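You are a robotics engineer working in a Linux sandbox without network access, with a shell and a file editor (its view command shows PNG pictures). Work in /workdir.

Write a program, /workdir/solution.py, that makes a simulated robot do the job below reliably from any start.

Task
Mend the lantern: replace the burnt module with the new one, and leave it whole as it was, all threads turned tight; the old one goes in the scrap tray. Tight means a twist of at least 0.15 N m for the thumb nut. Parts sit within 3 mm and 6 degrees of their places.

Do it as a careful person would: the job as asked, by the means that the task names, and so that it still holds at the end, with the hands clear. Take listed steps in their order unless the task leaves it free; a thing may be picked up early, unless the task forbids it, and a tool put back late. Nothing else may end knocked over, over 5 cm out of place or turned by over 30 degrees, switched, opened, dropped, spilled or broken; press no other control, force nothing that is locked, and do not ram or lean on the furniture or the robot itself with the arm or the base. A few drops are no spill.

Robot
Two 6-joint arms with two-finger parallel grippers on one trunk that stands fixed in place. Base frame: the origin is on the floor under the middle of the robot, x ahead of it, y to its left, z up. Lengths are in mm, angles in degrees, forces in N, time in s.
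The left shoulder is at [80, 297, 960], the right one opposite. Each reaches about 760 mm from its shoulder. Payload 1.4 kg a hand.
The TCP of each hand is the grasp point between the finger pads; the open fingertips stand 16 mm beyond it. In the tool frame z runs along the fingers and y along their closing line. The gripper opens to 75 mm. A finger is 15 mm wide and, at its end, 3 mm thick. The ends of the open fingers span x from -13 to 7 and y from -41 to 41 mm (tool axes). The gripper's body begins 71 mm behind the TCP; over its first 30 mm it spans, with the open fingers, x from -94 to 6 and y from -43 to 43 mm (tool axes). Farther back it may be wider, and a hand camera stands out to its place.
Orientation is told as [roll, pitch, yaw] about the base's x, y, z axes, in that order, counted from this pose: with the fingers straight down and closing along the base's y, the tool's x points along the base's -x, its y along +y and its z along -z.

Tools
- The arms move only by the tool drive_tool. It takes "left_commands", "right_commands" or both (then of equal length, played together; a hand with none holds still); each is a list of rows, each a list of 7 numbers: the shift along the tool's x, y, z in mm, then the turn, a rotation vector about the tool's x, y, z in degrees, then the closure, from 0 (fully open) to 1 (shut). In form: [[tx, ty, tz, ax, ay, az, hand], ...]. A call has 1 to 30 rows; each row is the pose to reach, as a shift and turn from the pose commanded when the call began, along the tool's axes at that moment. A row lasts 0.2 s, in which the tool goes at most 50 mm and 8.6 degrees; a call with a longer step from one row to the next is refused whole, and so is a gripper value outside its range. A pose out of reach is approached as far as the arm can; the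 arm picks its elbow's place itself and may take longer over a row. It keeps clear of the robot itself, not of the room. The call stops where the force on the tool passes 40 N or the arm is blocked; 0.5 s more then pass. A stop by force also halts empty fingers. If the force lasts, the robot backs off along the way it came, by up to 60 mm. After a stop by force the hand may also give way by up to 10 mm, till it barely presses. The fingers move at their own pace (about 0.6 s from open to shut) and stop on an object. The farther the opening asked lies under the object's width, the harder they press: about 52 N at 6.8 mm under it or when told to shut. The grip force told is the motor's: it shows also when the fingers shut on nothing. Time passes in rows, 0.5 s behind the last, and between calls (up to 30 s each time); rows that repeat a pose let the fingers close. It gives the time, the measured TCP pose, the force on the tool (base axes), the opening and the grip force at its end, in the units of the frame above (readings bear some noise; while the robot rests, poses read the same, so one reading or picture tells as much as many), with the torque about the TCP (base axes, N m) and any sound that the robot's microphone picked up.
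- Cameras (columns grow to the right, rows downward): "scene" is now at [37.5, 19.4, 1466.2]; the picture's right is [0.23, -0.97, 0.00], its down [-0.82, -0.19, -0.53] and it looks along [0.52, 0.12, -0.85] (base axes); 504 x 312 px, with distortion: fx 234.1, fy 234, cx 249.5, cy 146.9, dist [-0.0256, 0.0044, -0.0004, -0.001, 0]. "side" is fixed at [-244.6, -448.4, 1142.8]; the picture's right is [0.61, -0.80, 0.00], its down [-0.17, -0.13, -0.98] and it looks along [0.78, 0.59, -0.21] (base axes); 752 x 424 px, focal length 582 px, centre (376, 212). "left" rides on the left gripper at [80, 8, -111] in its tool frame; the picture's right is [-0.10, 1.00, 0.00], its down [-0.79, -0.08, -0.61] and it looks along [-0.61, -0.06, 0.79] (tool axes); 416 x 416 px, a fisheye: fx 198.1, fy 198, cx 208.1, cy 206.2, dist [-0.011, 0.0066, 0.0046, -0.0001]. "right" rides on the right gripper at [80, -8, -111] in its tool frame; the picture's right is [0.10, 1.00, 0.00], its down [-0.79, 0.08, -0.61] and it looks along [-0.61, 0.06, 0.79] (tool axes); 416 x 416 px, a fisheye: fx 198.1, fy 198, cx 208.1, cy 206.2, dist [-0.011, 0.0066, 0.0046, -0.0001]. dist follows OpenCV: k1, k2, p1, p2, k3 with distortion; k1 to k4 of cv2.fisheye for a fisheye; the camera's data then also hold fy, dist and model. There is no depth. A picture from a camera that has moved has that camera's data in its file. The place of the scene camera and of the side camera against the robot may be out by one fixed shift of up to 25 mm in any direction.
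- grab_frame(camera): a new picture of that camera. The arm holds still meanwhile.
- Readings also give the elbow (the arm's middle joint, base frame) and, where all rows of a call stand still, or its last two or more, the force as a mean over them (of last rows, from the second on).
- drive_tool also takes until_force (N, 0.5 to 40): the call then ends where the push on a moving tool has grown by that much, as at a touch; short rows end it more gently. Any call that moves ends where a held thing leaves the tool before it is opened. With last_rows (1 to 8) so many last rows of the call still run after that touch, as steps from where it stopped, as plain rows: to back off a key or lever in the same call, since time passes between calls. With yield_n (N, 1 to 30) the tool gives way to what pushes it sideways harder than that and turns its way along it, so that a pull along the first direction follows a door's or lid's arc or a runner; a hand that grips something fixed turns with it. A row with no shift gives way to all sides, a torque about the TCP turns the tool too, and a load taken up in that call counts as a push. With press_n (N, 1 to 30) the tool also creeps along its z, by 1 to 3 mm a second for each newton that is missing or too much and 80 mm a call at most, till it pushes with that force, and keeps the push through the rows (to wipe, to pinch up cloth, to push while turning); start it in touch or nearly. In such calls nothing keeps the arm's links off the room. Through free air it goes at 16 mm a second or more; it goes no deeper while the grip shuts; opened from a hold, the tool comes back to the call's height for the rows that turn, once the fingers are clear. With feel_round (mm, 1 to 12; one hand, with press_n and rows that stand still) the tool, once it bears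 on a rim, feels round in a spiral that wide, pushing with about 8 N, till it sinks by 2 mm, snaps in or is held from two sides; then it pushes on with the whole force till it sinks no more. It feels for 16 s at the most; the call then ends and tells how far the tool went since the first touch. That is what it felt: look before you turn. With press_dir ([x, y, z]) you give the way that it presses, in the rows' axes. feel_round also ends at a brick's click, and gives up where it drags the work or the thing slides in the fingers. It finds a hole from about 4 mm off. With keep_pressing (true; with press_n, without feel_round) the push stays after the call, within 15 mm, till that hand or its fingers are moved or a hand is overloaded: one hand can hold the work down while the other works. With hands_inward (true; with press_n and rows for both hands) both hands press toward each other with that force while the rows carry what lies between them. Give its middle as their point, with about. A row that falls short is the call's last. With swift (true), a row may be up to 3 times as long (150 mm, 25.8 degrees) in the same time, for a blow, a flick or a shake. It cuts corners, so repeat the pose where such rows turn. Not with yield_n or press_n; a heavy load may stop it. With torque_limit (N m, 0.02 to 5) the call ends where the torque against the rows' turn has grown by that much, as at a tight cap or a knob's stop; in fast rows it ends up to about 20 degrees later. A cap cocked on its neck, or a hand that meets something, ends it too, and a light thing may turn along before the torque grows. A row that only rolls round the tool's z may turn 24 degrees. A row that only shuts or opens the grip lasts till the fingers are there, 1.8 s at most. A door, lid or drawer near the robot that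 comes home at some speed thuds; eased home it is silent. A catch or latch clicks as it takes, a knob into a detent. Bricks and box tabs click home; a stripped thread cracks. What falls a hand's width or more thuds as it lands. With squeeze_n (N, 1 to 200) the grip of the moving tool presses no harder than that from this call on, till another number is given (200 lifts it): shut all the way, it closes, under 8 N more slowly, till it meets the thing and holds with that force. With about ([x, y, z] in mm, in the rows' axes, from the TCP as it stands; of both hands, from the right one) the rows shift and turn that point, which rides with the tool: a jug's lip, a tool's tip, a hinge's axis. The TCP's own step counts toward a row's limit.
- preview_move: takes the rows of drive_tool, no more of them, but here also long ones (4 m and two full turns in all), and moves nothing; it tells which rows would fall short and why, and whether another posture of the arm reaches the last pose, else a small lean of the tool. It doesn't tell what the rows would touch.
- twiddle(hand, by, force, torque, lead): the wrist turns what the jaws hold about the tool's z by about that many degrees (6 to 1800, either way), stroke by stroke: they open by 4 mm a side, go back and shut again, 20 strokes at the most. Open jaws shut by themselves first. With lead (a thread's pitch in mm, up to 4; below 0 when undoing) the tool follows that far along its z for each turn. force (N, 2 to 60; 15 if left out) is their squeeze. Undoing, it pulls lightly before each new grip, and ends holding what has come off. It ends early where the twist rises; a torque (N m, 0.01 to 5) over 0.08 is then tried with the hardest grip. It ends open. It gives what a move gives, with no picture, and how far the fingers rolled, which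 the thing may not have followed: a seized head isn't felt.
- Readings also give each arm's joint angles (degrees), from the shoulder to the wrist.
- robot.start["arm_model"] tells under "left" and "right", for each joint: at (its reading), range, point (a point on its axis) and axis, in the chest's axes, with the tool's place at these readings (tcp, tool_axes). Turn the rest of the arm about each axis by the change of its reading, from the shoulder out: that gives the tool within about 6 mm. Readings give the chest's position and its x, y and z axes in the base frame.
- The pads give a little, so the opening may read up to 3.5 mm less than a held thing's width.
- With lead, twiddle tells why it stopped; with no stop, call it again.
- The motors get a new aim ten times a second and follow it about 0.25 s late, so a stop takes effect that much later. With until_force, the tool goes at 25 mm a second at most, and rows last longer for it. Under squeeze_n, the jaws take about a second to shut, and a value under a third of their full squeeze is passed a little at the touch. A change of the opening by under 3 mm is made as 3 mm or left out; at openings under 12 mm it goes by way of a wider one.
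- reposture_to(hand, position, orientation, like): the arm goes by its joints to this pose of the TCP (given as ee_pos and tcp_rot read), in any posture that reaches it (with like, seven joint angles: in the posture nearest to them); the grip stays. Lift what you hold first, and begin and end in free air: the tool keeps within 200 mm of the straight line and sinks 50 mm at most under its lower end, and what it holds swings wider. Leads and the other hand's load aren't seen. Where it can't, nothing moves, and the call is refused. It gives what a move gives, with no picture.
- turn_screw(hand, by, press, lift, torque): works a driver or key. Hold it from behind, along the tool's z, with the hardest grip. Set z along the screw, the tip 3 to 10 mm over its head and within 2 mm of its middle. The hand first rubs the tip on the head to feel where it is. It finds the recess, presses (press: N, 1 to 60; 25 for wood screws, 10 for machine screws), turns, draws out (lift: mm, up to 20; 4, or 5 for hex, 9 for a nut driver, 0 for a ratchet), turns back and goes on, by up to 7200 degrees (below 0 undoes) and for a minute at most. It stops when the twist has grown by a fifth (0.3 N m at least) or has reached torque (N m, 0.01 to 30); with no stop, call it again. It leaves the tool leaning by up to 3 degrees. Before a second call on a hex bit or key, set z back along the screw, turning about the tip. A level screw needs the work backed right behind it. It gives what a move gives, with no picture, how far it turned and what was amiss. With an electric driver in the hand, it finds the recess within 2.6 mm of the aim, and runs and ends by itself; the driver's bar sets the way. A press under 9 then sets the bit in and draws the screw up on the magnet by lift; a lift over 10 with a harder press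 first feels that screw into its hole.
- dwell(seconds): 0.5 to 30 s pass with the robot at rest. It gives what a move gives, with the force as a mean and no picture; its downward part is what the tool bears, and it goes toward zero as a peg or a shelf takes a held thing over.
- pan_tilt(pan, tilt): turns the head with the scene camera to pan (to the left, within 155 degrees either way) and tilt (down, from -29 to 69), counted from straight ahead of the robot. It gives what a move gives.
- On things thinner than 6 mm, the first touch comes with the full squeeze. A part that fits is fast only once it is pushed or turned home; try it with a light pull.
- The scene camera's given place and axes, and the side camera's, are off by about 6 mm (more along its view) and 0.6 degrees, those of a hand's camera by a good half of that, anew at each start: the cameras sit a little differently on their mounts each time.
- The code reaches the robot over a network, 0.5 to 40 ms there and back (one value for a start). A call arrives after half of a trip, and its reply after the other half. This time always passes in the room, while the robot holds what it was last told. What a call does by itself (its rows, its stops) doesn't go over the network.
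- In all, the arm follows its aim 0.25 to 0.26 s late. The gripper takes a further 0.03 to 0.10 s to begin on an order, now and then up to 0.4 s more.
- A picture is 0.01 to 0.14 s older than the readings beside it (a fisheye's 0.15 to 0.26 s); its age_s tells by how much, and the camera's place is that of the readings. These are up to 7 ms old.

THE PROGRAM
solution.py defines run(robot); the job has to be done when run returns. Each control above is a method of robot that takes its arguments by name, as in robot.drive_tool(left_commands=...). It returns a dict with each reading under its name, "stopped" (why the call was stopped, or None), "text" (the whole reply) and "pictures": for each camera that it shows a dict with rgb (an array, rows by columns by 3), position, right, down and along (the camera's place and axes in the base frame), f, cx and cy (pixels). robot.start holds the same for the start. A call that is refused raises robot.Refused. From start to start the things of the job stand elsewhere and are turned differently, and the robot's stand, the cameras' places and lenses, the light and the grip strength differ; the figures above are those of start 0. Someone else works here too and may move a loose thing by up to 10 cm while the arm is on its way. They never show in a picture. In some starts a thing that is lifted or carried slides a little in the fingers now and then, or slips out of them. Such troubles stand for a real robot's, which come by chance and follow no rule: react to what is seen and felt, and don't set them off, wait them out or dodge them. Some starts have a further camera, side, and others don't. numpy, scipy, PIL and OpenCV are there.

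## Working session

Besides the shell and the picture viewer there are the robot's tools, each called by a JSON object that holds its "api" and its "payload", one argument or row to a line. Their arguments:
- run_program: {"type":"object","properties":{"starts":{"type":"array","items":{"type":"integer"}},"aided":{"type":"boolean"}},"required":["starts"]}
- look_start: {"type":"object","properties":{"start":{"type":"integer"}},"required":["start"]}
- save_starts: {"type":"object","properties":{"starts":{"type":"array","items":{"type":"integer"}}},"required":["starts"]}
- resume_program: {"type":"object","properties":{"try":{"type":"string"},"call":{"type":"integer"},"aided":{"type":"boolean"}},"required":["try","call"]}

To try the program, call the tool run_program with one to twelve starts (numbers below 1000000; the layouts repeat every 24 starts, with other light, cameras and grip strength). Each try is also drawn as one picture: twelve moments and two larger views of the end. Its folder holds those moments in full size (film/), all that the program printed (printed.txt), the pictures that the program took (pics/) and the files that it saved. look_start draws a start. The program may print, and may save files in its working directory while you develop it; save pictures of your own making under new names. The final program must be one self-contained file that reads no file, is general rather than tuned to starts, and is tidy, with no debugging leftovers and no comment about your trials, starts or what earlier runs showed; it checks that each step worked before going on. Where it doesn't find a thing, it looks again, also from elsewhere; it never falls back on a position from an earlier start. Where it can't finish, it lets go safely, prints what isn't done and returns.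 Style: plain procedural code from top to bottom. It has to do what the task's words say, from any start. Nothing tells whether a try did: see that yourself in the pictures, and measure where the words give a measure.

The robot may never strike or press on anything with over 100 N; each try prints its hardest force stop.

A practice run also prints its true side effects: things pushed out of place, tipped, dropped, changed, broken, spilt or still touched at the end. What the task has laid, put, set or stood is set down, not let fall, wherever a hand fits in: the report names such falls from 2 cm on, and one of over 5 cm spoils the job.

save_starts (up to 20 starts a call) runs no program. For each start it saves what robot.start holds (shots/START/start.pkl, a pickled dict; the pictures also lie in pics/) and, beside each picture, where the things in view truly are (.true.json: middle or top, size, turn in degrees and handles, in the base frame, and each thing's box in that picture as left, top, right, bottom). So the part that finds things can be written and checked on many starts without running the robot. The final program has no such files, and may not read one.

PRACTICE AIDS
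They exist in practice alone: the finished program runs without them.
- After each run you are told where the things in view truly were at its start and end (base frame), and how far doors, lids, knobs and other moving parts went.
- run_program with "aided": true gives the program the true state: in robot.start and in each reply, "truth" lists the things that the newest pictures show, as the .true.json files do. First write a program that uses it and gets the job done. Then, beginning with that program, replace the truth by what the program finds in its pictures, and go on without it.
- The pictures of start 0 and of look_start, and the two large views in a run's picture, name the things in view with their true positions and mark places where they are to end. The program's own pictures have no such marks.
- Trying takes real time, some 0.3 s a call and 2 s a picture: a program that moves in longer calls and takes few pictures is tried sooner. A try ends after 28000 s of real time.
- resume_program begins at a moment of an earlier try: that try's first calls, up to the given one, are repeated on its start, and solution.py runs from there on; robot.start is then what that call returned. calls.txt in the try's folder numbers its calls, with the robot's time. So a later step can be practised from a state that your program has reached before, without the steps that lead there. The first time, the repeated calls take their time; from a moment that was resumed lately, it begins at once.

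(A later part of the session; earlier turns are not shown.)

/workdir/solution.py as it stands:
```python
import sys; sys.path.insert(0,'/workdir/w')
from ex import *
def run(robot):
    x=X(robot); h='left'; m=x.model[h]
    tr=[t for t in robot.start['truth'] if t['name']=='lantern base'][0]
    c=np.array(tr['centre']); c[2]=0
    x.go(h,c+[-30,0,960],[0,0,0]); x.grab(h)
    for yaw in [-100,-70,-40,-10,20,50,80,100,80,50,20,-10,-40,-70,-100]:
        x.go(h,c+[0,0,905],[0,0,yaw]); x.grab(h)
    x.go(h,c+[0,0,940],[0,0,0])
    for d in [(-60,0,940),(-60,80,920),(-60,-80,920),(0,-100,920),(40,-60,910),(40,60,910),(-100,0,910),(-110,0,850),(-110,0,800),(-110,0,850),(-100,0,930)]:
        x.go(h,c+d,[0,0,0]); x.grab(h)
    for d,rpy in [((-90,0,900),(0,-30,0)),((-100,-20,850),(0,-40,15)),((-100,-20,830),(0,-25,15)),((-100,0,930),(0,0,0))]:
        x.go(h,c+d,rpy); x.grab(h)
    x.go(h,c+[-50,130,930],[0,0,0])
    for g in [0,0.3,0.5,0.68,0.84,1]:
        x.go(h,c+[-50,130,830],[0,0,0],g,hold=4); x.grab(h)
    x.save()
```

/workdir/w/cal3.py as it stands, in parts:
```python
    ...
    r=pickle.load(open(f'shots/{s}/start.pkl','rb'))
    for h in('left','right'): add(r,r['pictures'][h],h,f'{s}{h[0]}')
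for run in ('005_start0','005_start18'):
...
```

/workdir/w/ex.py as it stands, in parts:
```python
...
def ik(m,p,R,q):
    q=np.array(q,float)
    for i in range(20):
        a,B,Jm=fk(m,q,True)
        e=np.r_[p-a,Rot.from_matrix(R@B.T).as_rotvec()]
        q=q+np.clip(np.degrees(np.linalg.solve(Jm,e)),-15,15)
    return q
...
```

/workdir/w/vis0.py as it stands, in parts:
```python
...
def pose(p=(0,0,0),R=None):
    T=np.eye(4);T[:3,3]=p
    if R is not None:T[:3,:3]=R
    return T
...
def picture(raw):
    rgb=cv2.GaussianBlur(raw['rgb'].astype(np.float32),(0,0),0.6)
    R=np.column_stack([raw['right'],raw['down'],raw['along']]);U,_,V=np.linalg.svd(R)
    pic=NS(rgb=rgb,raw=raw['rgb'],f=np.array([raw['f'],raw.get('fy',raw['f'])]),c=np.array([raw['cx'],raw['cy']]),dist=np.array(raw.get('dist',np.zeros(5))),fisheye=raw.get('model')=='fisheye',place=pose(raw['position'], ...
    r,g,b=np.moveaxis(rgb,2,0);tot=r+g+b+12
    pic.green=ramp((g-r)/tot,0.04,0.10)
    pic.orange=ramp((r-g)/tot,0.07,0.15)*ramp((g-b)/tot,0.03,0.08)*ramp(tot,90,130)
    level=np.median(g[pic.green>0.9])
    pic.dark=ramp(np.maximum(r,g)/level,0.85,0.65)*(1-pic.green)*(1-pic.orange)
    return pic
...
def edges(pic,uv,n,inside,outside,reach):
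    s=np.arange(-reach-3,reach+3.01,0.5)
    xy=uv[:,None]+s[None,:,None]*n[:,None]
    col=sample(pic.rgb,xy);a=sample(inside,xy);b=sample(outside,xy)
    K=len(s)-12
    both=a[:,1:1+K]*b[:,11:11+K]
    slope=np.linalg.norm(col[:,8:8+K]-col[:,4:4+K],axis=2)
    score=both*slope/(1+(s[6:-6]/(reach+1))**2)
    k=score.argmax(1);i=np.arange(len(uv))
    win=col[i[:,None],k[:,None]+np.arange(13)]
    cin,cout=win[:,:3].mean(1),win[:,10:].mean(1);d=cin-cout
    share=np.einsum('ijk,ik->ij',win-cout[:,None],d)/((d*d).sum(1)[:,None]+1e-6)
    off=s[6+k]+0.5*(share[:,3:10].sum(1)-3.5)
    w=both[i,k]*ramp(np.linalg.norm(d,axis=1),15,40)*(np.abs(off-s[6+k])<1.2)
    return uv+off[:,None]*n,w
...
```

```bash
cd /workdir; cat > w/cal4.py <<'E'
import sys;sys.path.insert(0,'w')
from vis0 import *
from ex import fk,J,ik
import pickle
from scipy.optimize import least_squares
np.set_printoptions(precision=2,suppress=True,linewidth=170)
D=pickle.load(open('w/cal1.pkl','rb'))
for run,s,mo in(('005_start0',0,(1.6,.6,-.7)),('005_start18',18,(-.7,-1.6,.2))):
    m=pickle.load(open(f'shots/{s}/start.pkl','rb'))['arm_model']['left']
    E=[d for d in D if d[0]==run]
    Q=np.array([np.array(d[2])[J] for d in E]);sg=np.sign(np.diff(np.vstack([np.array(m['at'])[J],Q]),axis=0))
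    out=[]
    for d,q,g in zip(E,Q,sg):
        Tr=d[4]@pose(-np.array(mo));qt=ik(m,Tr[:3,3],Tr[:3,:3],q);qm=ik(m,d[3][:3,3],d[3][:3,:3],q)
        out.append(qt-qm)
        if d[1] not in(56,58,60): print(d[1],q,g.astype(int),qt-qm)
    print(np.mean(out,0),np.std(out,0))
E
python3 w/cal4.py | cut -c1-140
```

```text
1 [10.  25.6 77.2 77.4 90.5  9.9] [ 1  1 -1 -1 -1  1] [ 0.62 -0.38 -0.36  1.51  2.07 -1.05]
3 [ 16.9  25.8  90.7  64.1  90.1 -82.5] [ 1  1  1 -1 -1 -1] [ 0.7   0.5  -0.83  0.3   2.54 -0.51]
5 [ 16.2  29.   84.6  65.7  90.1 -54.4] [-1  1 -1  1  0  1] [ 1.03  0.09 -0.33 -0.03  2.6  -2.44]
7 [ 13.7  32.4  79.4  67.5  90.2 -27. ] [-1  1 -1  1  1  1] [ 1.1   0.35 -0.68  0.41  2.62 -1.95]
9 [10.7 33.8 77.2 68.5 90.2  0.2] [-1  1 -1  1  0  1] [ 1.12  0.34 -0.76  0.77  2.34 -1.75]
11 [ 7.7 33.7 78.5 68.3 90.2 27. ] [-1 -1  1 -1  0  1] [ 0.93  0.41 -1.27  1.1   1.56 -2.09]
13 [ 5.2 30.4 84.1 66.3 90.2 54.7] [-1 -1  1 -1  0  1] [ 1.17  0.41 -0.72  0.92  1.53 -2.25]
15 [ 3.9 25.9 90.7 64.2 90.2 83.3] [-1 -1  1 -1  0  1] [ 1.19  0.39 -0.72  0.86  1.2  -2.11]
17 [  4.   22.6  95.4  62.9  90.1 103.7] [ 1 -1  1 -1 -1  1] [ 1.05  0.55 -0.96  0.79  0.99 -2.72]
19 [ 3.9 24.2 92.  63.4 90.2 84.2] [-1  1 -1  1  1 -1] [ 1.12 -0.13 -0.14  0.6   1.06 -0.07]
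21 [ 4.8 28.9 84.8 65.8 90.2 55.3] [ 1  1 -1  1  0 -1] [ 0.72  0.33 -0.74  1.01  1.43 -0.26]
23 [ 7.1 32.4 79.3 67.5 90.2 27.9] [ 1  1 -1  1  0 -1] [ 0.56  0.31 -0.77  1.04  1.5  -0.43]
25 [10.2 33.5 77.5 68.2 90.1  0.8] [ 1  1 -1  1 -1 -1] [ 0.68  0.23 -0.62  0.75  2.35 -0.26]
27 [ 13.3  33.7  78.1  68.5  90.2 -26.3] [ 1  1  1  1  1 -1] [ 0.62  0.39 -0.91  0.63  2.56 -0.34]
29 [ 15.8  30.5  84.   66.3  90.  -53.6] [ 1 -1  1 -1 -1 -1] [ 0.78  0.07 -0.28 -0.14  2.58 -1.16]
31 [ 16.9  26.2  90.2  64.6  90.  -82.4] [ 1 -1  1 -1  0 -1] [ 0.63  0.19 -0.28 -0.33  2.51 -0.79]
34 [10.6 20.4 90.3 69.8 90.1 10.5] [-1 -1  1  1  1  1] [ 0.66  0.64 -1.76  1.66  1.89 -1.17]
36 [-1.8 19.5 95.8 65.1 90.2 -1.5] [-1 -1  1 -1  1 -1] [ 1.84 -0.08 -0.41  0.99  2.38 -0.3 ]
38 [22.4 25.  87.3 67.2 89.9 22.3] [ 1  1 -1  1 -1  1] [ 0.74  0.29 -0.74  0.55  1.94 -1.16]
40 [22.4 40.3 63.  76.  89.9 22.4] [ 0  1 -1  1  0  1] [ 0.91 -0.29  0.14  0.21  1.96 -1.31]
42 [16.  48.  51.9 79.3 90.  16.2] [-1  1 -1  1  1 -1] [ 1.1   0.24 -0.74  0.76  1.85 -1.  ]
44 [ 1.2 44.3 60.5 76.2 90.2  1.4] [-1 -1  1 -1  1 -1] [ 1.54  0.01 -0.25  0.44  2.5  -0.52]
46 [ 11.9  13.3 106.   61.4  90.1  11.7] [ 1 -1  1 -1 -1  1] [ 0.75  0.68 -1.04  0.97  2.05 -1.17]
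48 [ 12.5  14.9 117.1  47.3  90.   12.3] [ 1  1  1 -1 -1  1] [ 1.   -0.3  -0.9   1.61  2.23 -0.57]
52 [ 12.6  15.9 118.2  46.5  90.7  12.6] [ 1  1  1 -1  1  1] [ 1.08  0.49  0.11  0.23  2.24 -0.52]
54 [ 12.3  12.1 104.1  64.7  90.7  12.5] [-1 -1 -1  1  0 -1] [ 1.25  0.47  0.17 -0.33  2.15 -0.64]
62 [ 12.4  11.1 103.7  65.   90.4  12.7] [-1  1 -1  1 -1 -1] [ 1.53 -0.41  0.68 -1.    2.49 -0.07]
[ 0.98  0.25 -0.74  0.94  2.02 -0.94] [0.39 0.37 0.91 1.38 0.57 0.82]
1 [ 6.7 15.9 90.6 73.8 90.1  6.4] [ 1  1 -1 -1 -1  1] [-1.74 -1.24  0.63  0.47 -2.11  1.23]
3 [ 14.4  16.9 102.7  61.2  89.9 -84.7] [ 1  1  1 -1 -1 -1] [-0.98 -0.78  0.48 -0.61 -1.43  2.91]
5 [ 13.9  19.7  98.1  61.7  89.9 -57. ] [-1  1 -1  1  0  1] [-0.62 -0.79  0.63 -0.64 -1.4   1.76]
7 [ 11.   23.   93.6  63.   89.9 -29.9] [-1  1 -1  1  0  1] [-0.57 -0.69  0.59 -0.56 -1.35  1.6 ]
9 [ 7.7 24.2 91.8 63.7 89.9 -3.3] [-1  1 -1  1  0  1] [-0.99 -0.64  0.45 -0.33 -2.05  1.29]
11 [ 4.5 24.3 92.3 63.6 89.9 23.5] [-1  1  1 -1  0  1] [-0.93 -0.81  0.61 -0.53 -2.18  0.99]
13 [ 1.5 22.  96.3 62.4 89.9 50.8] [-1 -1  1 -1  0  1] [-0.77 -0.68  0.44 -0.41 -2.16  0.37]
15 [  0.2  17.7 101.8  61.3  90.   79.3] [-1 -1  1 -1  1  1] [-0.99 -0.7   0.45 -0.52 -2.31  0.14]
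17 [  0.   14.4 106.   60.3  90.   99.5] [-1 -1  1 -1  0  1] [-1.04 -1.45  1.24 -1.13 -2.24  0.41]
19 [ -0.1  16.1 103.4  60.5  89.9  80.4] [-1  1 -1  1 -1 -1] [-1.02 -1.58  1.2  -0.61 -2.29  2.89]
21 [ 0.9 20.3 97.6 61.9 89.9 51.7] [ 1  1 -1  1  0 -1] [-1.4  -1.23  1.11 -0.82 -2.26  2.18]
23 [ 3.7 23.5 93.1 63.1 89.9 24.5] [ 1  1 -1  1  0 -1] [-1.48 -0.88  0.83 -0.6  -2.17  1.55]
25 [ 7.2 24.5 91.6 63.7 89.9 -1.8] [ 1  1 -1  1  0 -1] [-1.55 -0.77  0.72 -0.56 -2.13  2.45]
27 [ 10.7  24.3  92.9  63.3  89.9 -28.6] [ 1 -1  1 -1  0 -1] [-1.29 -0.56  0.43 -0.49 -1.58  2.61]
29 [ 13.   21.3  97.   62.5  89.8 -56. ] [ 1 -1  1 -1 -1 -1] [-0.98 -0.54  0.39 -0.47 -1.31  2.49]
31 [ 14.4  16.6 103.2  60.8  89.9 -84.9] [ 1 -1  1 -1  1 -1] [-1.01 -0.66  0.54 -0.61 -1.38  2.98]
34 [  7.3  11.3 101.2  67.8  89.9   7. ] [-1 -1 -1  1  0  1] [-1.37  0.61 -1.    0.26 -1.87  1.85]
36 [ -6.6  11.  105.   63.4  90.2  -6.6] [-1 -1  1 -1  1 -1] [-1.18 -0.48 -0.51  0.57 -1.81  1.65]
38 [ 20.7  15.  101.1  63.6  89.7  20.5] [ 1  1 -1  1 -1  1] [-1.75 -1.23  1.3  -0.75 -1.86  1.35]
40 [20.7 29.  81.4 69.1 89.7 20.5] [ 0  1 -1  1  0  0] [-1.19 -1.76  2.32 -1.3  -2.17  1.69]
42 [14.1 35.4 73.4 70.6 89.8 14.4] [-1  1 -1  1  1 -1] [-0.94 -1.    1.44 -0.96 -2.18  1.79]
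44 [-2.2 34.2 77.  69.5 90.1 -2. ] [-1 -1  1 -1  1 -1] [-0.26 -1.1   1.19 -1.05 -1.65  2.42]
46 [  8.6   4.3 116.1  59.9  89.9   8.5] [ 1 -1  1 -1 -1  1] [-1.72 -0.39 -0.03 -0.18 -1.8   1.13]
48 [  8.9   6.9 127.2  45.3  89.9   8.8] [ 1  1  1 -1  0  1] [-1.5  -1.42  0.07  0.67 -1.86  1.7 ]
52 [  9.1   7.8 128.5  44.2  90.8   9.7] [ 1  1  1 -1  1  1] [-1.7  -0.23  1.   -0.95 -1.83  1.34]
54 [  8.7   3.  114.1  63.7  90.7   9.2] [-1 -1 -1  1 -1 -1] [-1.11 -1.03  1.55 -1.64 -1.71  1.6 ]
62 [  8.9   1.8 114.6  63.2  90.2   9.1] [-1  1 -1  1 -1 -1] [-0.95 -1.48  1.34 -1.28 -1.6   1.88]
[-1.24 -0.9   0.48 -0.14 -2.03  1.66] [0.46 0.49 0.98 1.41 0.6  0.73]
```

```bash
cd /workdir; mkdir -p src; cat > src/a_geo.py <<'E'
# ---------------------------------------------------------------- geometry

def turn(vector):
    """Rotation matrix of a rotation vector in degrees."""
    return cv2.Rodrigues(np.radians(np.asarray(vector, float)))[0]


def turn_of(matrix):
    return Rotation.from_matrix(matrix).as_rotvec(degrees=True)


def pose(place=(0, 0, 0), axes=None):
    T = np.eye(4)
    T[:3, 3] = place
    if axes is not None:
        T[:3, :3] = axes
    return T


def upright(x, y, z, yaw=0.0):
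    return pose([x, y, z], turn([0, 0, yaw]))


def inv(T):
    return pose(-T[:3, :3].T @ T[:3, 3], T[:3, :3].T)


def put(T, points):
    return np.asarray(points, float) @ T[:3, :3].T + T[:3, 3]


def squared(matrix):
    u, _, v = np.linalg.svd(matrix)
    return u @ v


def wrap(angle, period=360.0):
    return (angle + period / 2) % period - period / 2


def bearing(vector):
    return float(np.degrees(np.arctan2(vector[1], vector[0])))


def yaw_of(T):
    return bearing(T[:2, 0])


def tilt_of(T):
    return float(np.degrees(np.arccos(np.clip(T[2, 2], -1, 1))))


def tool_pose(place, yaw, lean=0.0):
    """The tool pointing down, its fingertips leaning forward by lean."""
    return pose(place, turn([0, 0, yaw]) @ turn([0, -lean, 0]) @ FINGERS_DOWN)


def tool_yaw(T):
    return wrap(bearing(T[:2, 1]) - 90)


def between(A, B, share):
    return pose(A[:3, 3] + share * (B[:3, 3] - A[:3, 3]),
                turn(share * turn_of(B[:3, :3] @ A[:3, :3].T)) @ A[:3, :3])


def ramp(value, zero, one):
    return np.clip((value - zero) / (one - zero), 0, 1).astype(np.float32)


def prism(rings, at=(0, 0)):
    """Corner points of a convex solid, from rings of (z, half length, half width, corner radius)."""
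    angle = np.radians(np.concatenate([np.linspace(0, 90, 10) + 90 * i for i in range(4)]))
    sx, sy = np.repeat([1, -1, -1, 1], 10), np.repeat([1, 1, -1, -1], 10)
    return np.vstack([np.column_stack([at[0] + sx * (a - r) + r * np.cos(angle),
                                       at[1] + sy * (b - r) + r * np.sin(angle), np.full(40, z)])
                      for z, a, b, r in rings])


def lathe(rings, at=(0, 0)):
    """Corner points of a convex round solid, from rings of (z, radius)."""
    return prism([(z, r, r, r) for z, r in rings], at)


E
cat > src/b_arm.py <<'E'
# ---------------------------------------------------------------- the arm

def make_arm(job, side):
    model = job.robot.start["arm_model"][side]
    chest = np.array(job.reading["chest position"], float)
    axes = np.array(model["axis"], float)[JOINTS]
    raw = job.robot.start["pictures"][side]
    arm = Box(side=side, axes=axes / np.linalg.norm(axes, axis=1)[:, None],
              points=np.array(model["point"], float)[JOINTS] + chest,
              at=np.array(model["at"], float)[JOINTS], limits=np.array(model["range"], float)[JOINTS],
              home=pose(model["tcp"] + chest, squared(np.array(model["tool_axes"], float).T)),
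              offset=np.zeros(6), play=JOINT_FRICTION.copy(), bias=np.zeros(6), closure=0.0)
    arm.mount = inv(read_pose(job, arm)) @ camera_place(raw)
    arm.command = forward(arm, joints(job, arm))
    return arm


def read_pose(job, arm):
    angles = Rotation.from_euler("xyz", job.reading[arm.side + "_tcp_rot"], degrees=True)
    return pose(job.reading[arm.side + "_ee_pos"], angles.as_matrix() @ FINGERS_DOWN)


def joints(job, arm):
    """The joint readings, refined by the finer reading of the tool's place."""
    coarse = np.array(job.reading[arm.side + "_joint angles"], float)[JOINTS]
    T, jacobian = forward(arm, coarse, True)
    miss = read_pose(job, arm)[:3, 3] - T[:3, 3]
    lever = np.radians(jacobian[:3])
    return coarse + np.linalg.solve(lever.T @ lever + 10 * np.eye(6), lever.T @ miss)


def opening(job, arm):
    return float(job.reading[arm.side + "_opening"])


def forward(arm, q, with_jacobian=False):
    T, axes, points = np.eye(4), [], []
    for axis, point, angle in zip(arm.axes, arm.points, q - arm.at):
        axes.append(T[:3, :3] @ axis)
        points.append(put(T, point))
        R = turn(axis * angle)
        T = T @ pose(point - R @ point, R)
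    T = T @ arm.home
    if with_jacobian:
        return T, np.vstack([np.cross(axes, T[:3, 3] - np.array(points)).T, np.transpose(axes)])
    return T


def inverse(arm, T, seed=None):
    """Joint angles for a tool pose, or None if there are none."""
    if seed is None:
        way = bearing(T[:2, 3] - arm.points[0, :2])
        first = way * arm.axes[0, 2]
        seed = [first, 40, 75, 65, 90, -wrap(tool_yaw(T) - way) * arm.axes[0, 2] * (arm.side == "right") +
                wrap(tool_yaw(T) - way) * (arm.side == "left")]
    q = np.array(seed, float)
    for _ in range(25):
        now, jacobian = forward(arm, q, True)
        miss = np.r_[T[:3, 3] - now[:3, 3], cv2.Rodrigues(T[:3, :3] @ now[:3, :3].T)[0][:, 0]]
        step = np.degrees(np.linalg.lstsq(jacobian, miss, rcond=None)[0])
        q += step * min(1, 20 / (np.abs(step).max() + 1e-9))
        if np.abs(step).max() < 0.02:
            return q
    return None


def true_pose(job, arm):
    return forward(arm, joints(job, arm) + arm.offset)


def send(job, arm, poses, closures, **options):
    """Drives through commanded poses; returns False if the robot cut the move short."""
    steps, last = [], arm.command
    for T, closure in zip(poses, closures):
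        gap = inv(last) @ T
        count = int(max(np.linalg.norm(gap[:3, 3]) / 48, np.linalg.norm(turn_of(gap[:3, :3])) / 8.5)) + 1
        steps += [(between(last, T, (i + 1) / count), closure) for i in range(count)]
        last = T
    for first in range(0, len(steps), 30):
        chunk, origin = steps[first:first + 30], inv(arm.command)
        rows = [[*(origin @ T)[:3, 3].tolist(), *turn_of((origin @ T)[:3, :3]).tolist(), float(closure)]
                for T, closure in chunk]
        job.reading = job.robot.drive_tool(**{arm.side + "_commands": rows}, **options)
        arm.command, arm.closure = chunk[-1]
        trace(job, arm, rows)
        if job.reading["stopped"] or "short by" in job.reading["text"]:
            arm.command = forward(arm, joints(job, arm))
            return False
    return True


def follow(job, arm, path, closures=None, learn=False, **options):
    """Moves the true tool along a path, leading each joint by what its friction holds back."""
    last = joints(job, arm)
    sense, poses = np.zeros(6), []
    for T in path:
        q = inverse(arm, T, last + arm.offset)
        if q is None:
            raise Trouble("a pose is out of the arm's reach")
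        q = q - arm.offset
        moves = np.abs(q - last) > 0.04
        sense = np.where(moves, np.sign(q - last), sense)
        last = np.where(moves, q, last)
        poses.append(forward(arm, np.clip(q + arm.bias + sense * arm.play, *(arm.limits.T + [[0.3], [-0.3]]))))
    whole = send(job, arm, poses, [arm.closure] * len(path) if closures is None else closures, **options)
    arm.miss, arm.sense = q - joints(job, arm), sense
    if learn and whole:
        miss = np.clip(arm.miss, -0.6, 0.6) * np.abs(sense)
        arm.bias += 0.2 * miss
        arm.play = np.clip(arm.play + 0.2 * miss * sense, 0.3 * JOINT_FRICTION, 2 * JOINT_FRICTION)
    return whole


def line(A, B, step=35.0):
    count = int(max(np.linalg.norm(B[:3, 3] - A[:3, 3]) / step, np.linalg.norm(turn_of(B[:3, :3] @ A[:3, :3].T)) / 7.5)) + 1
    return [between(A, B, (i + 1) / count) for i in range(count)]


def move(job, arm, T, width=None, step=35.0, rest=1, learn=True, **options):
    path = line(true_pose(job, arm), T, step) + [T] * rest
    closure = arm.closure if width is None else 1 - width / FULL_OPENING
    return follow(job, arm, path, [closure] * len(path), learn, **options)


def set_grip(job, arm, width, rows=1, **options):
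    return send(job, arm, [arm.command] * rows, [1 - width / FULL_OPENING] * rows, **options)


E
cat > src/c_cam.py <<'E'
# ---------------------------------------------------------------- pictures

def camera_place(raw):
    return pose(raw["position"], squared(np.column_stack([raw["right"], raw["down"], raw["along"]])))


def develop(raw):
    """A picture with its lens, and maps that tell how far each pixel is of a colour."""
    rgb = cv2.GaussianBlur(raw["rgb"].astype(np.float32), (0, 0), 0.6)
    pic = Box(rgb=rgb, raw=raw["rgb"], focal=np.array([raw["f"], raw.get("fy", raw["f"])]), centre=np.array([raw["cx"], raw["cy"]]),
              lens=np.array(raw.get("dist", np.zeros(5))), fisheye=raw.get("model") == "fisheye",
              place=camera_place(raw))
    r, g, b = np.moveaxis(rgb, 2, 0)
    total = r + g + b + 12
    pic.green = ramp((g - r) / total, 0.04, 0.10)
    pic.orange = ramp((r - g) / total, 0.07, 0.15) * ramp((g - b) / total, 0.03, 0.08) * ramp(total, 90, 130)
    pic.level = np.median(g[pic.green > 0.9]) if (pic.green > 0.9).any() else 130.0
    pic.dark = ramp(np.maximum(r, g) / pic.level, 0.85, 0.65) * (1 - pic.green) * (1 - pic.orange)
    pic.coloured = np.maximum(pic.green, pic.orange)
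    return pic


def project(pic, points):
    """Pixels of points in the camera's frame."""
    x, y, z, k = points[..., 0], points[..., 1], points[..., 2], pic.lens
    if pic.fisheye:
        radius = np.hypot(x, y) + 1e-9
        angle = np.arctan2(radius, z)
        s = angle * angle
        scale = angle * (1 + s * (k[0] + s * (k[1] + s * (k[2] + s * k[3])))) / radius
        u, v = x * scale, y * scale
    else:
        x, y = x / np.maximum(z, 1), y / np.maximum(z, 1)
        s = np.minimum(x * x + y * y, 4)
        scale = 1 + s * (k[0] + s * (k[1] + s * k[4]))
        u = x * scale + 2 * k[2] * x * y + k[3] * (s + 2 * x * x)
        v = y * scale + k[2] * (s + 2 * y * y) + 2 * k[3] * x * y
    return np.stack([u, v], -1) * pic.focal + pic.centre


def sample(image, pixels):
    grid = np.atleast_2d(pixels).astype(np.float32)
    grid = grid[None] if grid.ndim == 2 else grid
    values = cv2.remap(image, grid[..., 0], grid[..., 1], cv2.INTER_LINEAR, borderMode=cv2.BORDER_CONSTANT)
    return values[0] if np.ndim(pixels) < 3 else values


def paint(pic, pixels, grow=0):
    mask = np.zeros(pic.rgb.shape[:2], np.uint8)
    polygon = [np.round(np.clip(pixels, -2000, 2000) * 8).astype(np.int32)]
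    cv2.fillPoly(mask, polygon, 1, shift=3)
    if grow:
        cv2.polylines(mask, polygon, True, 1, 2 * grow, shift=3)
    return mask.astype(np.float32)


def outline(pic, T, solid):
    """Points along the silhouette of a convex solid, their pixels and their outward normals."""
    points = put(T, solid)
    ahead = points.mean(0) / np.linalg.norm(points.mean(0))
    across = np.cross([0, 1, 0], ahead)
    across /= np.linalg.norm(across)
    flat = np.column_stack([points @ across, points @ np.cross(ahead, across)]) / np.maximum(points @ ahead, 1)[:, None]
    hull = cv2.convexHull((flat * 1000).astype(np.float32), returnPoints=False)[:, 0]
    hull = np.r_[hull, hull[0]]
    length = np.r_[0, np.cumsum(np.linalg.norm(np.diff(project(pic, points[hull]), axis=0), axis=1) + 1e-6)]
    marks = np.linspace(0, length[-1], int(np.clip(length[-1] / 2.5, 24, 300)), endpoint=False)
    rim = np.column_stack([np.interp(marks, length, solid[hull, i]) for i in range(3)])
    pixels = project(pic, put(T, rim))
    return rim, pixels, normals_of(np.roll(pixels, -1, 0) - np.roll(pixels, 1, 0))


def normals_of(tangents):
    return np.column_stack([tangents[:, 1], -tangents[:, 0]]) / (np.linalg.norm(tangents, axis=1)[:, None] + 1e-9)


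def find_edges(pic, pixels, normals, inside, outside, reach):
    """Along each normal, the place where the one colour gives way to the other, and its trust."""
    along = np.arange(-reach - 3, reach + 3.01, 0.5)
    grid = pixels[:, None] + along[None, :, None] * normals[:, None]
    colour, count = sample(pic.rgb, grid), len(along) - 12
    match = sample(inside, grid)[:, 1:1 + count] * sample(outside, grid)[:, 11:11 + count]
    slope = np.linalg.norm(colour[:, 8:8 + count] - colour[:, 4:4 + count], axis=2)
    best = (match * slope / (1 + (along[6:-6] / (reach + 1)) ** 2)).argmax(1)
    each = np.arange(len(pixels))
    window = colour[each[:, None], best[:, None] + np.arange(13)]
    beyond = window[:, 10:].mean(1)
    contrast = window[:, :3].mean(1) - beyond
    share = np.einsum("ijk,ik->ij", window - beyond[:, None], contrast) / ((contrast ** 2).sum(1)[:, None] + 1e-6)
    fine = 0.5 * (share[:, 3:10].sum(1) - 3.5)
    trust = match[each, best] * ramp(np.linalg.norm(contrast, axis=1), 15, 40) * (np.abs(fine) < 1.2)
    return pixels + (along[6 + best] + fine)[:, None] * normals, trust


def fit_edges(pic, place_of, measure, spread, reaches):
    """Fits the numbers x so that the model at place_of(x) lies on the picture's edges.

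    measure(T, reach) gives model points, edge pixels, normals and trust; spread is how far each number may stray.
    """
    x, prior = np.zeros(len(spread)), np.diag(0.5 / np.asarray(spread, float) ** 2)
    for reach in reaches:
        points, edges, normals, trust = measure(place_of(x), reach)

        def misses(values):
            return ((project(pic, put(place_of(values), points)) - edges) * normals).sum(1)

        for width in (reach, reach / 3, reach / 4):
            miss = misses(x)
            slopes = np.column_stack([(misses(x + 0.01 * unit) - miss) / 0.01 for unit in np.eye(len(x))])
            weight = trust / (1 + (miss / width) ** 2)
            normal = slopes.T @ (slopes * weight[:, None]) + prior
            x = x - np.linalg.solve(normal, slopes.T @ (weight * miss) + prior @ x)
    miss = misses(x)
    return Box(x=x, T=place_of(x), support=float((trust * (np.abs(miss) < 0.8)).sum()), count=len(miss),
               rms=float(np.sqrt((weight * miss ** 2).sum() / (weight.sum() + 1e-9))),
               doubt=np.sqrt(0.5 * np.diag(np.linalg.inv(normal))))


def solid_edges(pic, T, faces, reach, hidden=None):
    """Edges of solids given as (points, colour inside, colour outside, weight), the nearer ones last."""
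    cover = np.zeros(pic.rgb.shape[:2], np.float32) if hidden is None else hidden
    found = []
    for solid, inside, outside, weight in reversed(faces):
        rim, pixels, normals = outline(pic, T, solid)
        if weight:
            edges, trust = find_edges(pic, pixels, normals, getattr(pic, inside), getattr(pic, outside), reach)
            found.append((rim, edges, normals, weight * trust * (sample(cover, pixels) < 0.5)))
        cover = np.maximum(cover, paint(pic, pixels, 2))
    return [np.concatenate(column) for column in zip(*found)]


def finger_edge(width):
    """Points along both fingers' outlines in the tool's frame, and the way the outline runs there."""
    counts = [10, 8, 4, 2, 2, 10, 14, 5]
    points = np.vstack([a + np.outer((np.arange(n) + 0.5) / n, b - a) for a, b, n in zip(FINGER, FINGER[1:], counts)])
    ways = np.repeat(np.diff(FINGER, axis=0), counts, 0)
    points, mirror = points + [0, width / 2, 0], np.array([1, -1, 1])
    return np.vstack([points, points * mirror]), np.vstack([ways, -ways * mirror])


def finger_mask(pic, arm, width):
    """Where the gripper hides the room in its own camera."""
    seen = inv(arm.mount)
    mask = paint(pic, project(pic, put(seen, GRIPPER_EDGE)), 2)
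    for side in (1, -1):
        rim = np.vstack([[-70, 0, -50], FINGER, [5, 30, -70], [5, 0, -75]]) + [0, width / 2, 0]
        mask = np.maximum(mask, paint(pic, project(pic, put(seen, rim * [1, side, 1])), 2))
    return mask


def look(job, arm):
    """A picture from the hand's camera, with the tool's pose as far as it is known."""
    reply = job.robot.grab_frame(camera=arm.side)
    pic = develop(reply["pictures"][arm.side])
    pic.tool, pic.width = true_pose(job, arm), opening(job, arm)
    pic.place = pic.tool @ arm.mount
    pic.hidden = finger_mask(pic, arm, pic.width)
    keep(job, arm, reply, pic)
    return pic


def fit_mount(arm, pic):
    """Finds how the camera sits on the hand from the outline of the open fingers."""
    points, ways = finger_edge(pic.width)
    nominal = arm.mount[:3, :3]
    place = np.array([80, 8 if arm.side == "left" else -8, -111.3])

    def measure(T, reach):
        pixels = project(pic, put(T, points))
        normals = normals_of(project(pic, put(T, points + 0.01 * ways)) - pixels)
        edges, trust = find_edges(pic, pixels, normals, pic.dark, pic.coloured, reach)
        return points, edges, normals, trust

    return fit_edges(pic, lambda x: inv(pose(place + x[:3], turn(x[3:]) @ nominal)), measure,
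                     [4, 4, 4, 0.3, 0.3, 0.3], (14, 9, 6, 4, 3, 2))


E
cat > src/0_head.py <<'E'
"""Mends the lantern."""
from types import SimpleNamespace as Box

import cv2
import numpy as np
from scipy.spatial.transform import Rotation

FINGERS_DOWN = np.diag([-1.0, 1.0, -1.0])
JOINTS = [0, 1, 3, 4, 5, 6]
JOINT_FRICTION = np.array([0.25, 0.7, 0.55, 0.45, 0.5, 0.4])
FULL_OPENING = 75.0
FINGER = np.array([(-34.8, 1.2, -17.9), (-18.6, 0.1, 0.5), (-9.1, 0.1, 11.4), (-4.7, 0.0, 15.4), (4.5, 0.25, 16.0),
                   (5.5, 2.7, 15.9), (5.4, 7.65, -11.25), (5.2, 19.4, -38.7), (5.75, 23.55, -50.3)])
GRIPPER_EDGE = np.array([(5, y, -58) for y in range(-60, 61, 20)] + [(5, 90, -110), (60, 60, -200), (60, -60, -200), (5, -90, -110)], float)


class Trouble(Exception):
    pass


E
cat > w/dev.py <<'E'
# development helpers, appended to the library for experiments
import pickle, time, os
np.set_printoptions(precision=2,suppress=True,linewidth=190)
_LOG=[None,0,0]
def say(*a):
    if _LOG[0] is None: _LOG[0]=open('log.txt','w')
    print(*[round(float(v),2) if isinstance(v,(float,np.floating)) else v for v in a],file=_LOG[0],flush=True)
def trace(job,arm,rows):
    r=job.reading;h=arm.side;_LOG[1]+=1
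    extra=[l for l in r['text'].split('\n') if not l.startswith(('left_','right_','t:','chest','head','left joints','right joints'))]
    T=true_pose(job,arm)
    say('  .',_LOG[1],'t',r['t'],len(rows),h[0],T[:3,3].round(1),round(tool_yaw(T),1),'F',r[h+'_ft_force'],r[h+'_wrist_torque'],'o',r[h+'_opening'],r[h+'_grasp_force'],extra or '')
def keep(job,arm,reply,pic):
    _LOG[1]+=1;_LOG[2]=_LOG[1];job.truth=reply.get('truth',[])
    os.makedirs('k',exist_ok=True);pic.n=_LOG[1]
    pickle.dump(dict(raw=list(reply['pictures'].values())[0],truth=job.truth,reading=job.reading,arm=arm and dict(vars(arm)),tool=getattr(pic,'tool',None),width=getattr(pic,'width',None)),open('k/%03d.pkl'%_LOG[1],'wb'))
def truth(job,*names):
    for t in job.truth:
        if t['name'] in names and 'centre' in t: say('      TRUE',t['name'],t['centre'],t['yaw'],t['tilt'],t['foot_top_z'])
def save_state(job,name='state'):
    pickle.dump({k:v for k,v in vars(job).items() if k!='robot'},open('%s.pkl'%name,'wb'));say('STATE',name,'after call',_LOG[1])
def load_state(robot,run,name='state'):
    job=Box(**pickle.load(open(f'/workdir/runs/{run}/{name}.pkl','rb')));job.robot=robot;return job
E
cat > w/mk.sh <<'E'
#!/bin/bash
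# builds an experimental solution.py: library + dev helpers + experiment file
cd /workdir; cat src/0_head.py src/[a-y]_*.py w/dev.py > w/lib.py; cat w/lib.py $1 > solution.py; python3 -m py_compile solution.py
E
chmod +x w/mk.sh
cat > w/e1.py <<'E'
BASE=prism([(z,62.03,36.2,23.9) for z in (6.5,44.5)])
HOOD=prism([(z,61.6,29.35,23.1) for z in (112.1,115.05)])
NUTS=[lathe([(121.1,12.05),(131,12.05)],(s*47,0)) for s in(-1,1)]
FACES=[(BASE,'orange','green',1),(HOOD,'orange','green',1),(NUTS[0],'dark','coloured',1),(NUTS[1],'dark','coloured',1)]
def locate(job,arm,W,faces=FACES,reaches=(14,8,5,3,2),keepW=False):
    pic=look(job,arm);T0=inv(pic.place)@W
    f=fit_edges(pic,lambda x:T0@pose([0,0,100])@pose(x[:3],turn(x[3:]))@pose([0,0,-100]),lambda T,r:solid_edges(pic,T,faces,r,pic.hidden),[20]*3+[5]*3,reaches)
    Tt=W@inv(f.T)@inv(arm.mount);q=joints(job,arm)
    arm.offset=inverse(arm,Tt,q)-q
    say('LOC',pic.n,f.rms,f.support,f.x,'off',arm.offset,'tool in L',put(inv(W),Tt[:3,3]),turn_of(Tt[:3,:3]@FINGERS_DOWN))
    return pic
def run(robot):
    job=Box(robot=robot,reading=robot.start);arm=job.arm=make_arm(job,'left')
    tr=[t for t in robot.start['truth'] if t['name']=='lantern base'][0]
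    W=job.W=upright(*tr['centre'][:2],740,tr['yaw'])
    def mv(*a,**k):
        move(job,arm,*a,**k);say('     miss',arm.miss,arm.sense.astype(int),'play',arm.play,'bias',arm.bias)
    mv(tool_pose([350,340,930],0))
    f=fit_mount(arm,look(job,arm));say(f.x,f.rms,f.support);arm.mount=inv(f.T)
    for d,y in [((-20,0,0),0),((10,20,-10),20),((0,-10,5),-20),((-10,-20,-10),0),((10,10,0),10),((-3,0,-5),0)]:
        mv(tool_pose(put(W,[0,0,175])+d,y));locate(job,arm,W)
    N=put(W,[-47,0,0])
    for i in range(3):
        mv(tool_pose(N+[0,0,152],-90),width=34);locate(job,arm,W)
    z=135.
    mv(tool_pose(N+[0,0,z],-90),step=8);locate(job,arm,W)
    for k in range(4):
        set_grip(job,arm,18,1);locate(job,arm,W);truth(job,'thumb nut','lantern base')
        follow(job,arm,[tool_pose(N+[0,0,z+0.5*i/23],-90+180*i/23) for i in range(1,24)]+[tool_pose(N+[0,0,z+.5],90)]);z+=.5
        locate(job,arm,W);truth(job,'thumb nut','lantern base')
        set_grip(job,arm,34,1)
        follow(job,arm,[tool_pose(N+[0,0,z],90-180*i/23) for i in range(1,24)]+[tool_pose(N+[0,0,z],-90)]);locate(job,arm,W)
    save_state(job)
E
w/mk.sh w/e1.py
```

```text
(no output)
```

{"api": "run_program", "payload": {
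  "starts": [0],
  "aided": true
}}

```text
start 0: the program ran to its end; ended at 68 s after 50 calls; force stops 0; side effects: none; picture: runs/006_start0/film.png
truly, at the start (base frame, mm): lantern base middle [429.0, 232.0, 804.0], turned -31.0 degrees; new module middle [556.0, 151.0, 760.0], turned 125.0 degrees; cone reflector middle [429.0, 232.0, 811.0], turned -31.0 degrees; lantern globe middle [429.0, 232.0, 818.0], turned -31.0 degrees; lantern hood middle [429.0, 232.0, 860.0], turned -31.0 degrees; thumb nut middle [389.0, 256.0, 863.0], turned -31.0 degrees; thumb nut middle [469.0, 207.0, 863.0], turned -31.0 degrees; burnt module middle [429.0, 232.0, 812.0], turned -31.0 degrees; scrap tray top [544.0, 12.0, 744.0], turned -176.0 degrees; scrap tray middle [544.0, 12.0, 753.0], turned -176.0 degrees
truly, at the end (base frame, mm): lantern base middle [427.0, 233.0, 804.0], turned -29.0 degrees; new module middle [556.0, 151.0, 760.0], turned 125.0 degrees; cone reflector middle [428.0, 233.0, 811.0], turned -29.0 degrees; lantern globe middle [427.0, 233.0, 818.0], turned -29.0 degrees; lantern hood middle [427.0, 233.0, 860.0], turned -29.0 degrees; thumb nut middle [386.0, 255.0, 865.0], turned -23.0 degrees; thumb nut middle [469.0, 210.0, 863.0], turned -29.0 degrees; burnt module middle [428.0, 233.0, 812.0], turned -29.0 degrees; scrap tray top [544.0, 12.0, 744.0], turned -176.0 degrees; scrap tray middle [544.0, 12.0, 753.0], turned -176.0 degrees; round lens middle [435.0, 620.0, 745.0], turned -90.0 degrees; wide reflector middle [525.0, 610.0, 751.0], turned -90.0 degrees; leaflet middle [779.0, 130.0, 873.0], turned -105.0 degrees; torch bezel middle [615.0, 590.0, 750.0], turned -90.0 degrees
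```

```bash
cd /workdir; cut -c1-200 runs/006_start0/log.txt | grep -v "TRUE thumb nut .46" | grep -v "TRUE lantern" | head -64
```

```text
  . 1 t 1.6 5 l [350.  340.3 929.1] 0.2 F [-2.3, 0.1, -0.2] [0.06, 0.05, 0.02] o 75.0 0.0 
     miss [ 0.17 -0.29  0.12 -0.08  0.2  -0.02] [-1  1 -1 -1 -1 -1] play [0.22 0.64 0.53 0.47 0.46 0.4 ] bias [ 0.03 -0.06  0.02 -0.02  0.04 -0.  ]
[ 3.73  0.81 -0.48 -0.19  0.1  -0.02] 0.12 87.99
  . 3 t 3.1 5 l [408.6 231.1 915.8] 0.0 F [-6.4, 1.4, -1.9] [-0.05, -0.07, 0.0] o 75.0 0.1 
     miss [-0.04  0.25 -0.17  0.09  0.22 -0.08] [ 1  1 -1  1  1  1] play [0.21 0.69 0.56 0.48 0.51 0.39] bias [ 0.03 -0.01 -0.01  0.    0.08 -0.02]
LOC 4 0.15 169.65 [ 0.88 -2.73 -2.03 -1.51 -0.8   2.04] off [ 0.75  0.26 -0.86  0.79  1.69 -1.3 ] tool in L [-17.13  -9.97 177.86] [ 1.45 -0.23 -2.  ]
  . 5 t 4.5 4 l [438.3 252.  905.1] 19.9 F [-4.2, 0.6, -0.8] [0.05, 0.01, -0.01] o 75.0 0.0 
     miss [-0.09 -0.14  0.21 -0.37 -0.18 -0.02] [-1  1 -1  1 -1  1] play [0.22 0.66 0.52 0.41 0.54 0.38] bias [ 0.01 -0.04  0.03 -0.07  0.05 -0.02]
LOC 6 0.16 174.73 [ 0.28  1.19  0.21 -0.14 -0.1   0.21] off [ 0.99  0.14 -0.63  0.72  1.86 -1.26] tool in L [ -2.41  20.6  164.95] [ 0.42  0.22 19.72]
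  . 7 t 6.4 7 l [429.5 220.9 921.2] -20.0 F [-0.3, 0.0, -1.1] [0.01, -0.07, 0.0] o 75.0 0.1 
     miss [ 0.   -0.04  0.37 -0.21  0.33  0.05] [ 1 -1 -1  1 -1 -1] play [0.23 0.67 0.44 0.37 0.48 0.37] bias [ 0.01 -0.04  0.11 -0.11  0.11 -0.01]
LOC 8 0.23 165.18 [-0.25 -3.18  1.23 -0.21 -0.36 -0.32] off [ 0.74  0.89 -1.49  1.1   2.17 -1.2 ] tool in L [  6.91  -6.29 179.93] [ -0.01   0.17 -19.73]
  . 9 t 7.8 4 l [418.9 212.7 903. ] -0.0 F [3.9, -0.8, 0.9] [0.0, 0.08, -0.02] o 75.0 0.0 
     miss [ 0.09 -0.03 -0.42  0.43  0.02  0.12] [-1 -1  1 -1  0  1] play [0.21 0.68 0.36 0.28 0.48 0.4 ] bias [ 0.03 -0.05  0.02 -0.03  0.11  0.01]
LOC 10 0.2 176.73 [ 0.62  2.97 -0.8   0.5   0.06  0.28] off [ 0.85  0.62 -1.25  1.24  1.68 -1.36] tool in L [  0.46 -24.19 164.01] [-0.47  0.23 -0.3 ]
  . 11 t 9.0 3 l [438.7 242.5 915.2] 9.9 F [-3.6, 0.3, -1.3] [-0.05, -0.02, -0.04] o 75.0 0.1 
     miss [-0.03  0.04 -0.01 -0.07 -0.2   0.07] [-1  1 -1  1  1  1] play [0.21 0.69 0.36 0.27 0.44 0.41] bias [ 0.02 -0.04  0.02 -0.04  0.07  0.02]
LOC 12 0.18 172.88 [-1.    0.18 -0.15 -0.32  0.32  0.13] off [ 1.04  0.25 -0.79  0.73  1.85 -1.3 ] tool in L [  3.56  13.39 175.45] [ 0.28 -0.45  9.78]
  . 13 t 10.2 3 l [425.5 231.5 907.8] 0.1 F [3.5, 0.3, -0.3] [0.04, 0.04, 0.02] o 75.0 0.0 
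     miss [-0.02 -0.6   0.32 -0.33  0.14 -0.08] [ 1 -1  1 -1 -1 -1] play [0.21 0.8  0.43 0.34 0.41 0.43] bias [ 0.02 -0.16  0.08 -0.11  0.1   0.01]
LOC 14 0.16 178.04 [ 1.56 -2.08  0.48 -0.25 -0.37 -0.45] off [ 0.86  0.41 -0.91  0.94  2.22 -1.03] tool in L [ -3.84  -0.49 167.3 ] [0.37 0.81 0.51]
  . 15 t 13.5 14 l [388.  254.8 892.4] -90.0 F [3.5, -0.5, 0.1] [-0.02, 0.03, 0.01] o 34.2 0.0 
     miss [-0.21  0.16 -0.1   0.02  0.08 -0.22] [ 1 -1  1 -1 -1 -1] play [0.17 0.77 0.41 0.33 0.39 0.47] bias [-0.02 -0.13  0.06 -0.1   0.12 -0.04]
LOC 16 0.18 160.52 [-0.84  0.26 -0.34 -0.3   0.62  0.34] off [ 0.98 -0.18 -0.09  0.03  2.34 -1.24] tool in L [-46.61  -1.79 152.24] [  0.45  -0.71 -90.33]
  . 17 t 14.5 2 l [388.5 256.3 892.6] -90.1 F [-1.9, 0.0, 1.7] [0.02, 0.02, -0.02] o 34.2 0.0 
     miss [-0.02  0.15 -0.07 -0.03 -0.04  0.11] [-1  1 -1  1  0  0] play [0.17 0.8  0.42 0.33 0.39 0.47] bias [-0.03 -0.1   0.05 -0.11  0.12 -0.04]
LOC 18 0.19 160.67 [-1.29  1.95 -0.6  -0.07  0.17  0.38] off [ 1.33 -0.3  -0.04 -0.08  2.36 -1.27] tool in L [-46.08  -1.76 153.03] [  0.19  -0.2  -90.51]
  . 19 t 15.5 2 l [388.  256.1 891.1] -90.0 F [-3.2, -0.5, -1.1] [0.03, -0.03, 0.0] o 34.2 0.2 
     miss [-0.02 -0.12 -0.06 -0.06  0.06  0.02] [-1  1 -1  1 -1  1] play [0.17 0.78 0.43 0.31 0.38 0.47] bias [-0.03 -0.12  0.04 -0.12  0.13 -0.03]
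LOC 20 0.2 162.39 [ 0.12 -0.65 -0.14  0.02 -0.02  0.07] off [ 1.21 -0.28 -0.1  -0.01  2.35 -1.46] tool in L [-47.72   0.26 151.21] [ -0.22   0.22 -90.11]
  . 21 t 16.9 4 l [387.8 256.2 875.4] -89.9 F [-1.2, -0.3, 1.8] [-0.01, 0.05, -0.03] o 34.2 0.0 
     miss [-0.05  0.03  0.05 -0.26 -0.05 -0.17] [ 1  1  1 -1  1  1] play [0.16 0.78 0.44 0.37 0.37 0.44] bias [-0.04 -0.12  0.05 -0.17  0.12 -0.07]
LOC 22 0.24 155.37 [ 0.44 -0.5  -0.05  0.11  0.08 -0.26] off [ 1.06 -0.37 -0.   -0.07  2.22 -1.36] tool in L [-48.26  -0.09 135.4 ] [ -0.15   0.08 -89.63]
  . 23 t 17.8 1 l [388.7 256.4 875.1] -89.9 F [1.5, -1.2, 3.4] [-0.05, 0.12, 0.0] o 22.2 31.2 
LOC 24 0.21 130.63 [ 0.38 -0.32 -0.14 -0.03 -0.15  0.09] off [ 1.02 -0.32 -0.12  0.12  2.3  -1.48] tool in L [-47.36   0.56 135.31] [  0.07   0.12 -89.99]
      TRUE thumb nut [389.0, 256.0, 863.0] -31.0 0 [856.0, 871.0]
  . 25 t 23.2 24 l [389.6 259.  875.6] 89.9 F [2.7, 0.2, 0.6] [0.12, -0.07, -0.01] o 22.1 29.6 
LOC 26 0.19 170.27 [-1.06  4.14  0.35  1.19  0.05  0.39] off [ 1.05  0.18 -0.49  0.58  1.26 -1.84] tool in L [-46.67  -0.21 135.2 ] [-0.25  0.73 89.55]
      TRUE thumb nut [388.0, 256.0, 864.0] 150.0 0 [856.0, 871.0]
  . 27 t 24.0 1 l [388.5 255.5 874.9] 89.5 F [2.9, -0.2, 0.1] [0.07, 0.01, -0.02] o 34.1 0.0 
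  . 28 t 29.5 25 l [389.2 257.3 875.8] -90.0 F [-0.6, 1.4, -0.4] [-0.05, -0.03, -0.05] o 34.1 0.1 
LOC 29 0.21 148.83 [ 0.52 -4.69 -1.61 -1.08  0.46  0.04] off [ 0.81 -0.45  0.18 -0.22  2.17 -2.14] tool in L [-47.96   5.16 137.15] [  1.87  -0.23 -90.07]
  . 30 t 30.5 1 l [388.7 261.5 877. ] -90.1 F [1.7, 0.2, -0.3] [-0.01, 0.11, 0.02] o 22.1 30.4 
LOC 31 0.21 129.56 [-0.32  0.93  0.29 -0.   -0.13 -0.22] off [ 1.02 -0.27  0.   -0.08  2.21 -1.7 ] tool in L [-49.36   3.44 136.87] [  1.45   0.23 -89.89]
      TRUE thumb nut [388.0, 256.0, 864.0] 151.0 0 [856.0, 871.0]
  . 32 t 36.1 25 l [389.3 255.9 876.6] 90.0 F [3.8, 0.6, -1.2] [-0.04, 0.18, -0.05] o 21.6 28.3 
LOC 33 0.19 161.33 [-1.44  3.85 -0.16  1.09 -0.03 -0.  ] off [ 1.16  0.19 -0.49  0.54  1.29 -1.57] tool in L [-44.88  -3.09 136.85] [-0.41  1.01 89.98]
      TRUE thumb nut [388.0, 256.0, 864.0] -24.0 0 [857.0, 872.0]
  . 34 t 37.1 1 l [388.9 252.5 876.8] 90.0 F [1.5, 0.4, -0.1] [0.02, 0.05, -0.03] o 33.6 0.1 
  . 35 t 42.6 25 l [389.3 256.9 877. ] -90.0 F [1.7, 0.7, 1.0] [-0.04, 0.06, 0.03] o 33.6 0.1 
LOC 36 0.23 146.54 [ 1.33 -4.93 -1.49 -0.93  0.36  0.16] off [ 0.76 -0.46  0.21 -0.12  2.08 -2.14] tool in L [-48.42   5.29 138.23] [  1.33  -0.33 -90.21]
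  . 37 t 43.6 1 l [388.  262.1 877.4] -90.3 F [0.6, -0.1, -0.5] [-0.02, 0.08, 0.04] o 21.6 25.6 
LOC 38 0.22 127.51 [-1.13  0.41  0.11 -0.07  0.04 -0.19] off [ 0.93 -0.29  0.02 -0.16  2.13 -1.78] tool in L [-49.54   4.06 137.26] [  1.2    0.   -90.12]
      TRUE thumb nut [388.0, 257.0, 864.0] -24.0 0 [857.0, 872.0]
  . 39 t 49.2 25 l [388.7 255.1 877. ] 89.3 F [2.2, -0.6, -0.3] [-0.06, -0.18, -0.01] o 21.6 25.6 
LOC 40 0.22 162.22 [-1.82  4.28 -0.06  1.18 -0.08  0.88] off [ 1.03  0.49 -0.88  0.64  1.16 -2.57] tool in L [-44.69  -3.76 137.21] [-0.42  1.5  88.42]
      TRUE thumb nut [387.0, 256.0, 865.0] 156.0 0 [857.0, 872.0]
  . 41 t 50.2 1 l [388.9 251.8 877.1] 88.7 F [3.7, 1.1, 0.1] [-0.02, 0.02, -0.08] o 33.6 0.0 
  . 42 t 55.5 24 l [389.6 256.2 876.9] -90.0 F [3.9, 0.0, -0.2] [0.01, 0.04, 0.05] o 33.6 0.0 
LOC 43 0.25 152.95 [ 2.12 -4.73 -1.87 -0.95  0.53  0.42] off [ 0.57 -0.53  0.26 -0.26  1.92 -3.45] tool in L [-48.71   4.87 138.39] [  1.47  -0.44 -90.4 ]
  . 44 t 56.5 1 l [388.2 261.8 878.3] -90.4 F [1.9, 0.6, 1.0] [-0.08, 0.21, 0.01] o 21.8 25.6 
LOC 45 0.23 126.49 [-0.63  0.23 -0.04  0.06 -0.01 -0.11] off [ 0.62 -0.4   0.06 -0.16  1.87 -3.29] tool in L [-49.69   4.27 138.34] [  1.34  -0.15 -90.31]
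      TRUE thumb nut [387.0, 256.0, 865.0] 157.0 0 [857.0, 872.0]
  . 46 t 62.1 25 l [386.9 255.4 878.6] 89.9 F [3.1, -0.8, 1.6] [0.04, 0.09, -0.06] o 21.6 25.6 
```

```bash
cd /workdir; python3 - <<'E'
s=open('w/e1.py').read()
open('w/ehead.py','w').write(s[:s.index('def run(')])
E
cat w/ehead.py - > w/e2.py <<'E'
def run(robot):
    job=load_state(robot,'006_start0');arm=job.arm;_LOG[1]=50;t0=time.time()
    W=job.W=upright(427,233,740,-29);N=put(W,[-47,0,0]);z=137.
    locate(job,arm,W);move(job,arm,tool_pose(N+[0,0,z],-90));locate(job,arm,W);oa=arm.offset.copy()
    for k in range(12):
        arm.offset=oa.copy();move(job,arm,tool_pose(N+[0,0,z],-90))
        set_grip(job,arm,18,1)
        follow(job,arm,[tool_pose(N+[0,0,z+0.5*i/12],-90+180*i/12) for i in range(1,13)]+[tool_pose(N+[0,0,z+.5],90)]);z+=.5
        move(job,arm,tool_pose(N+[0,0,z+3],90),learn=False)
        locate(job,arm,W,FACES[:2]);truth(job,'thumb nut','lantern base')
        move(job,arm,tool_pose(N+[0,0,z],90),learn=False)
        set_grip(job,arm,34,1);locate(job,arm,W,FACES[:2]);truth(job,'thumb nut')
        follow(job,arm,[tool_pose(N+[0,0,z],90-180*i/12) for i in range(1,13)]+[tool_pose(N+[0,0,z],-90)])
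        save_state(job,'s%d'%k)
    say(time.time()-t0)
E
w/mk.sh w/e2.py
```

```text
(no output)
```

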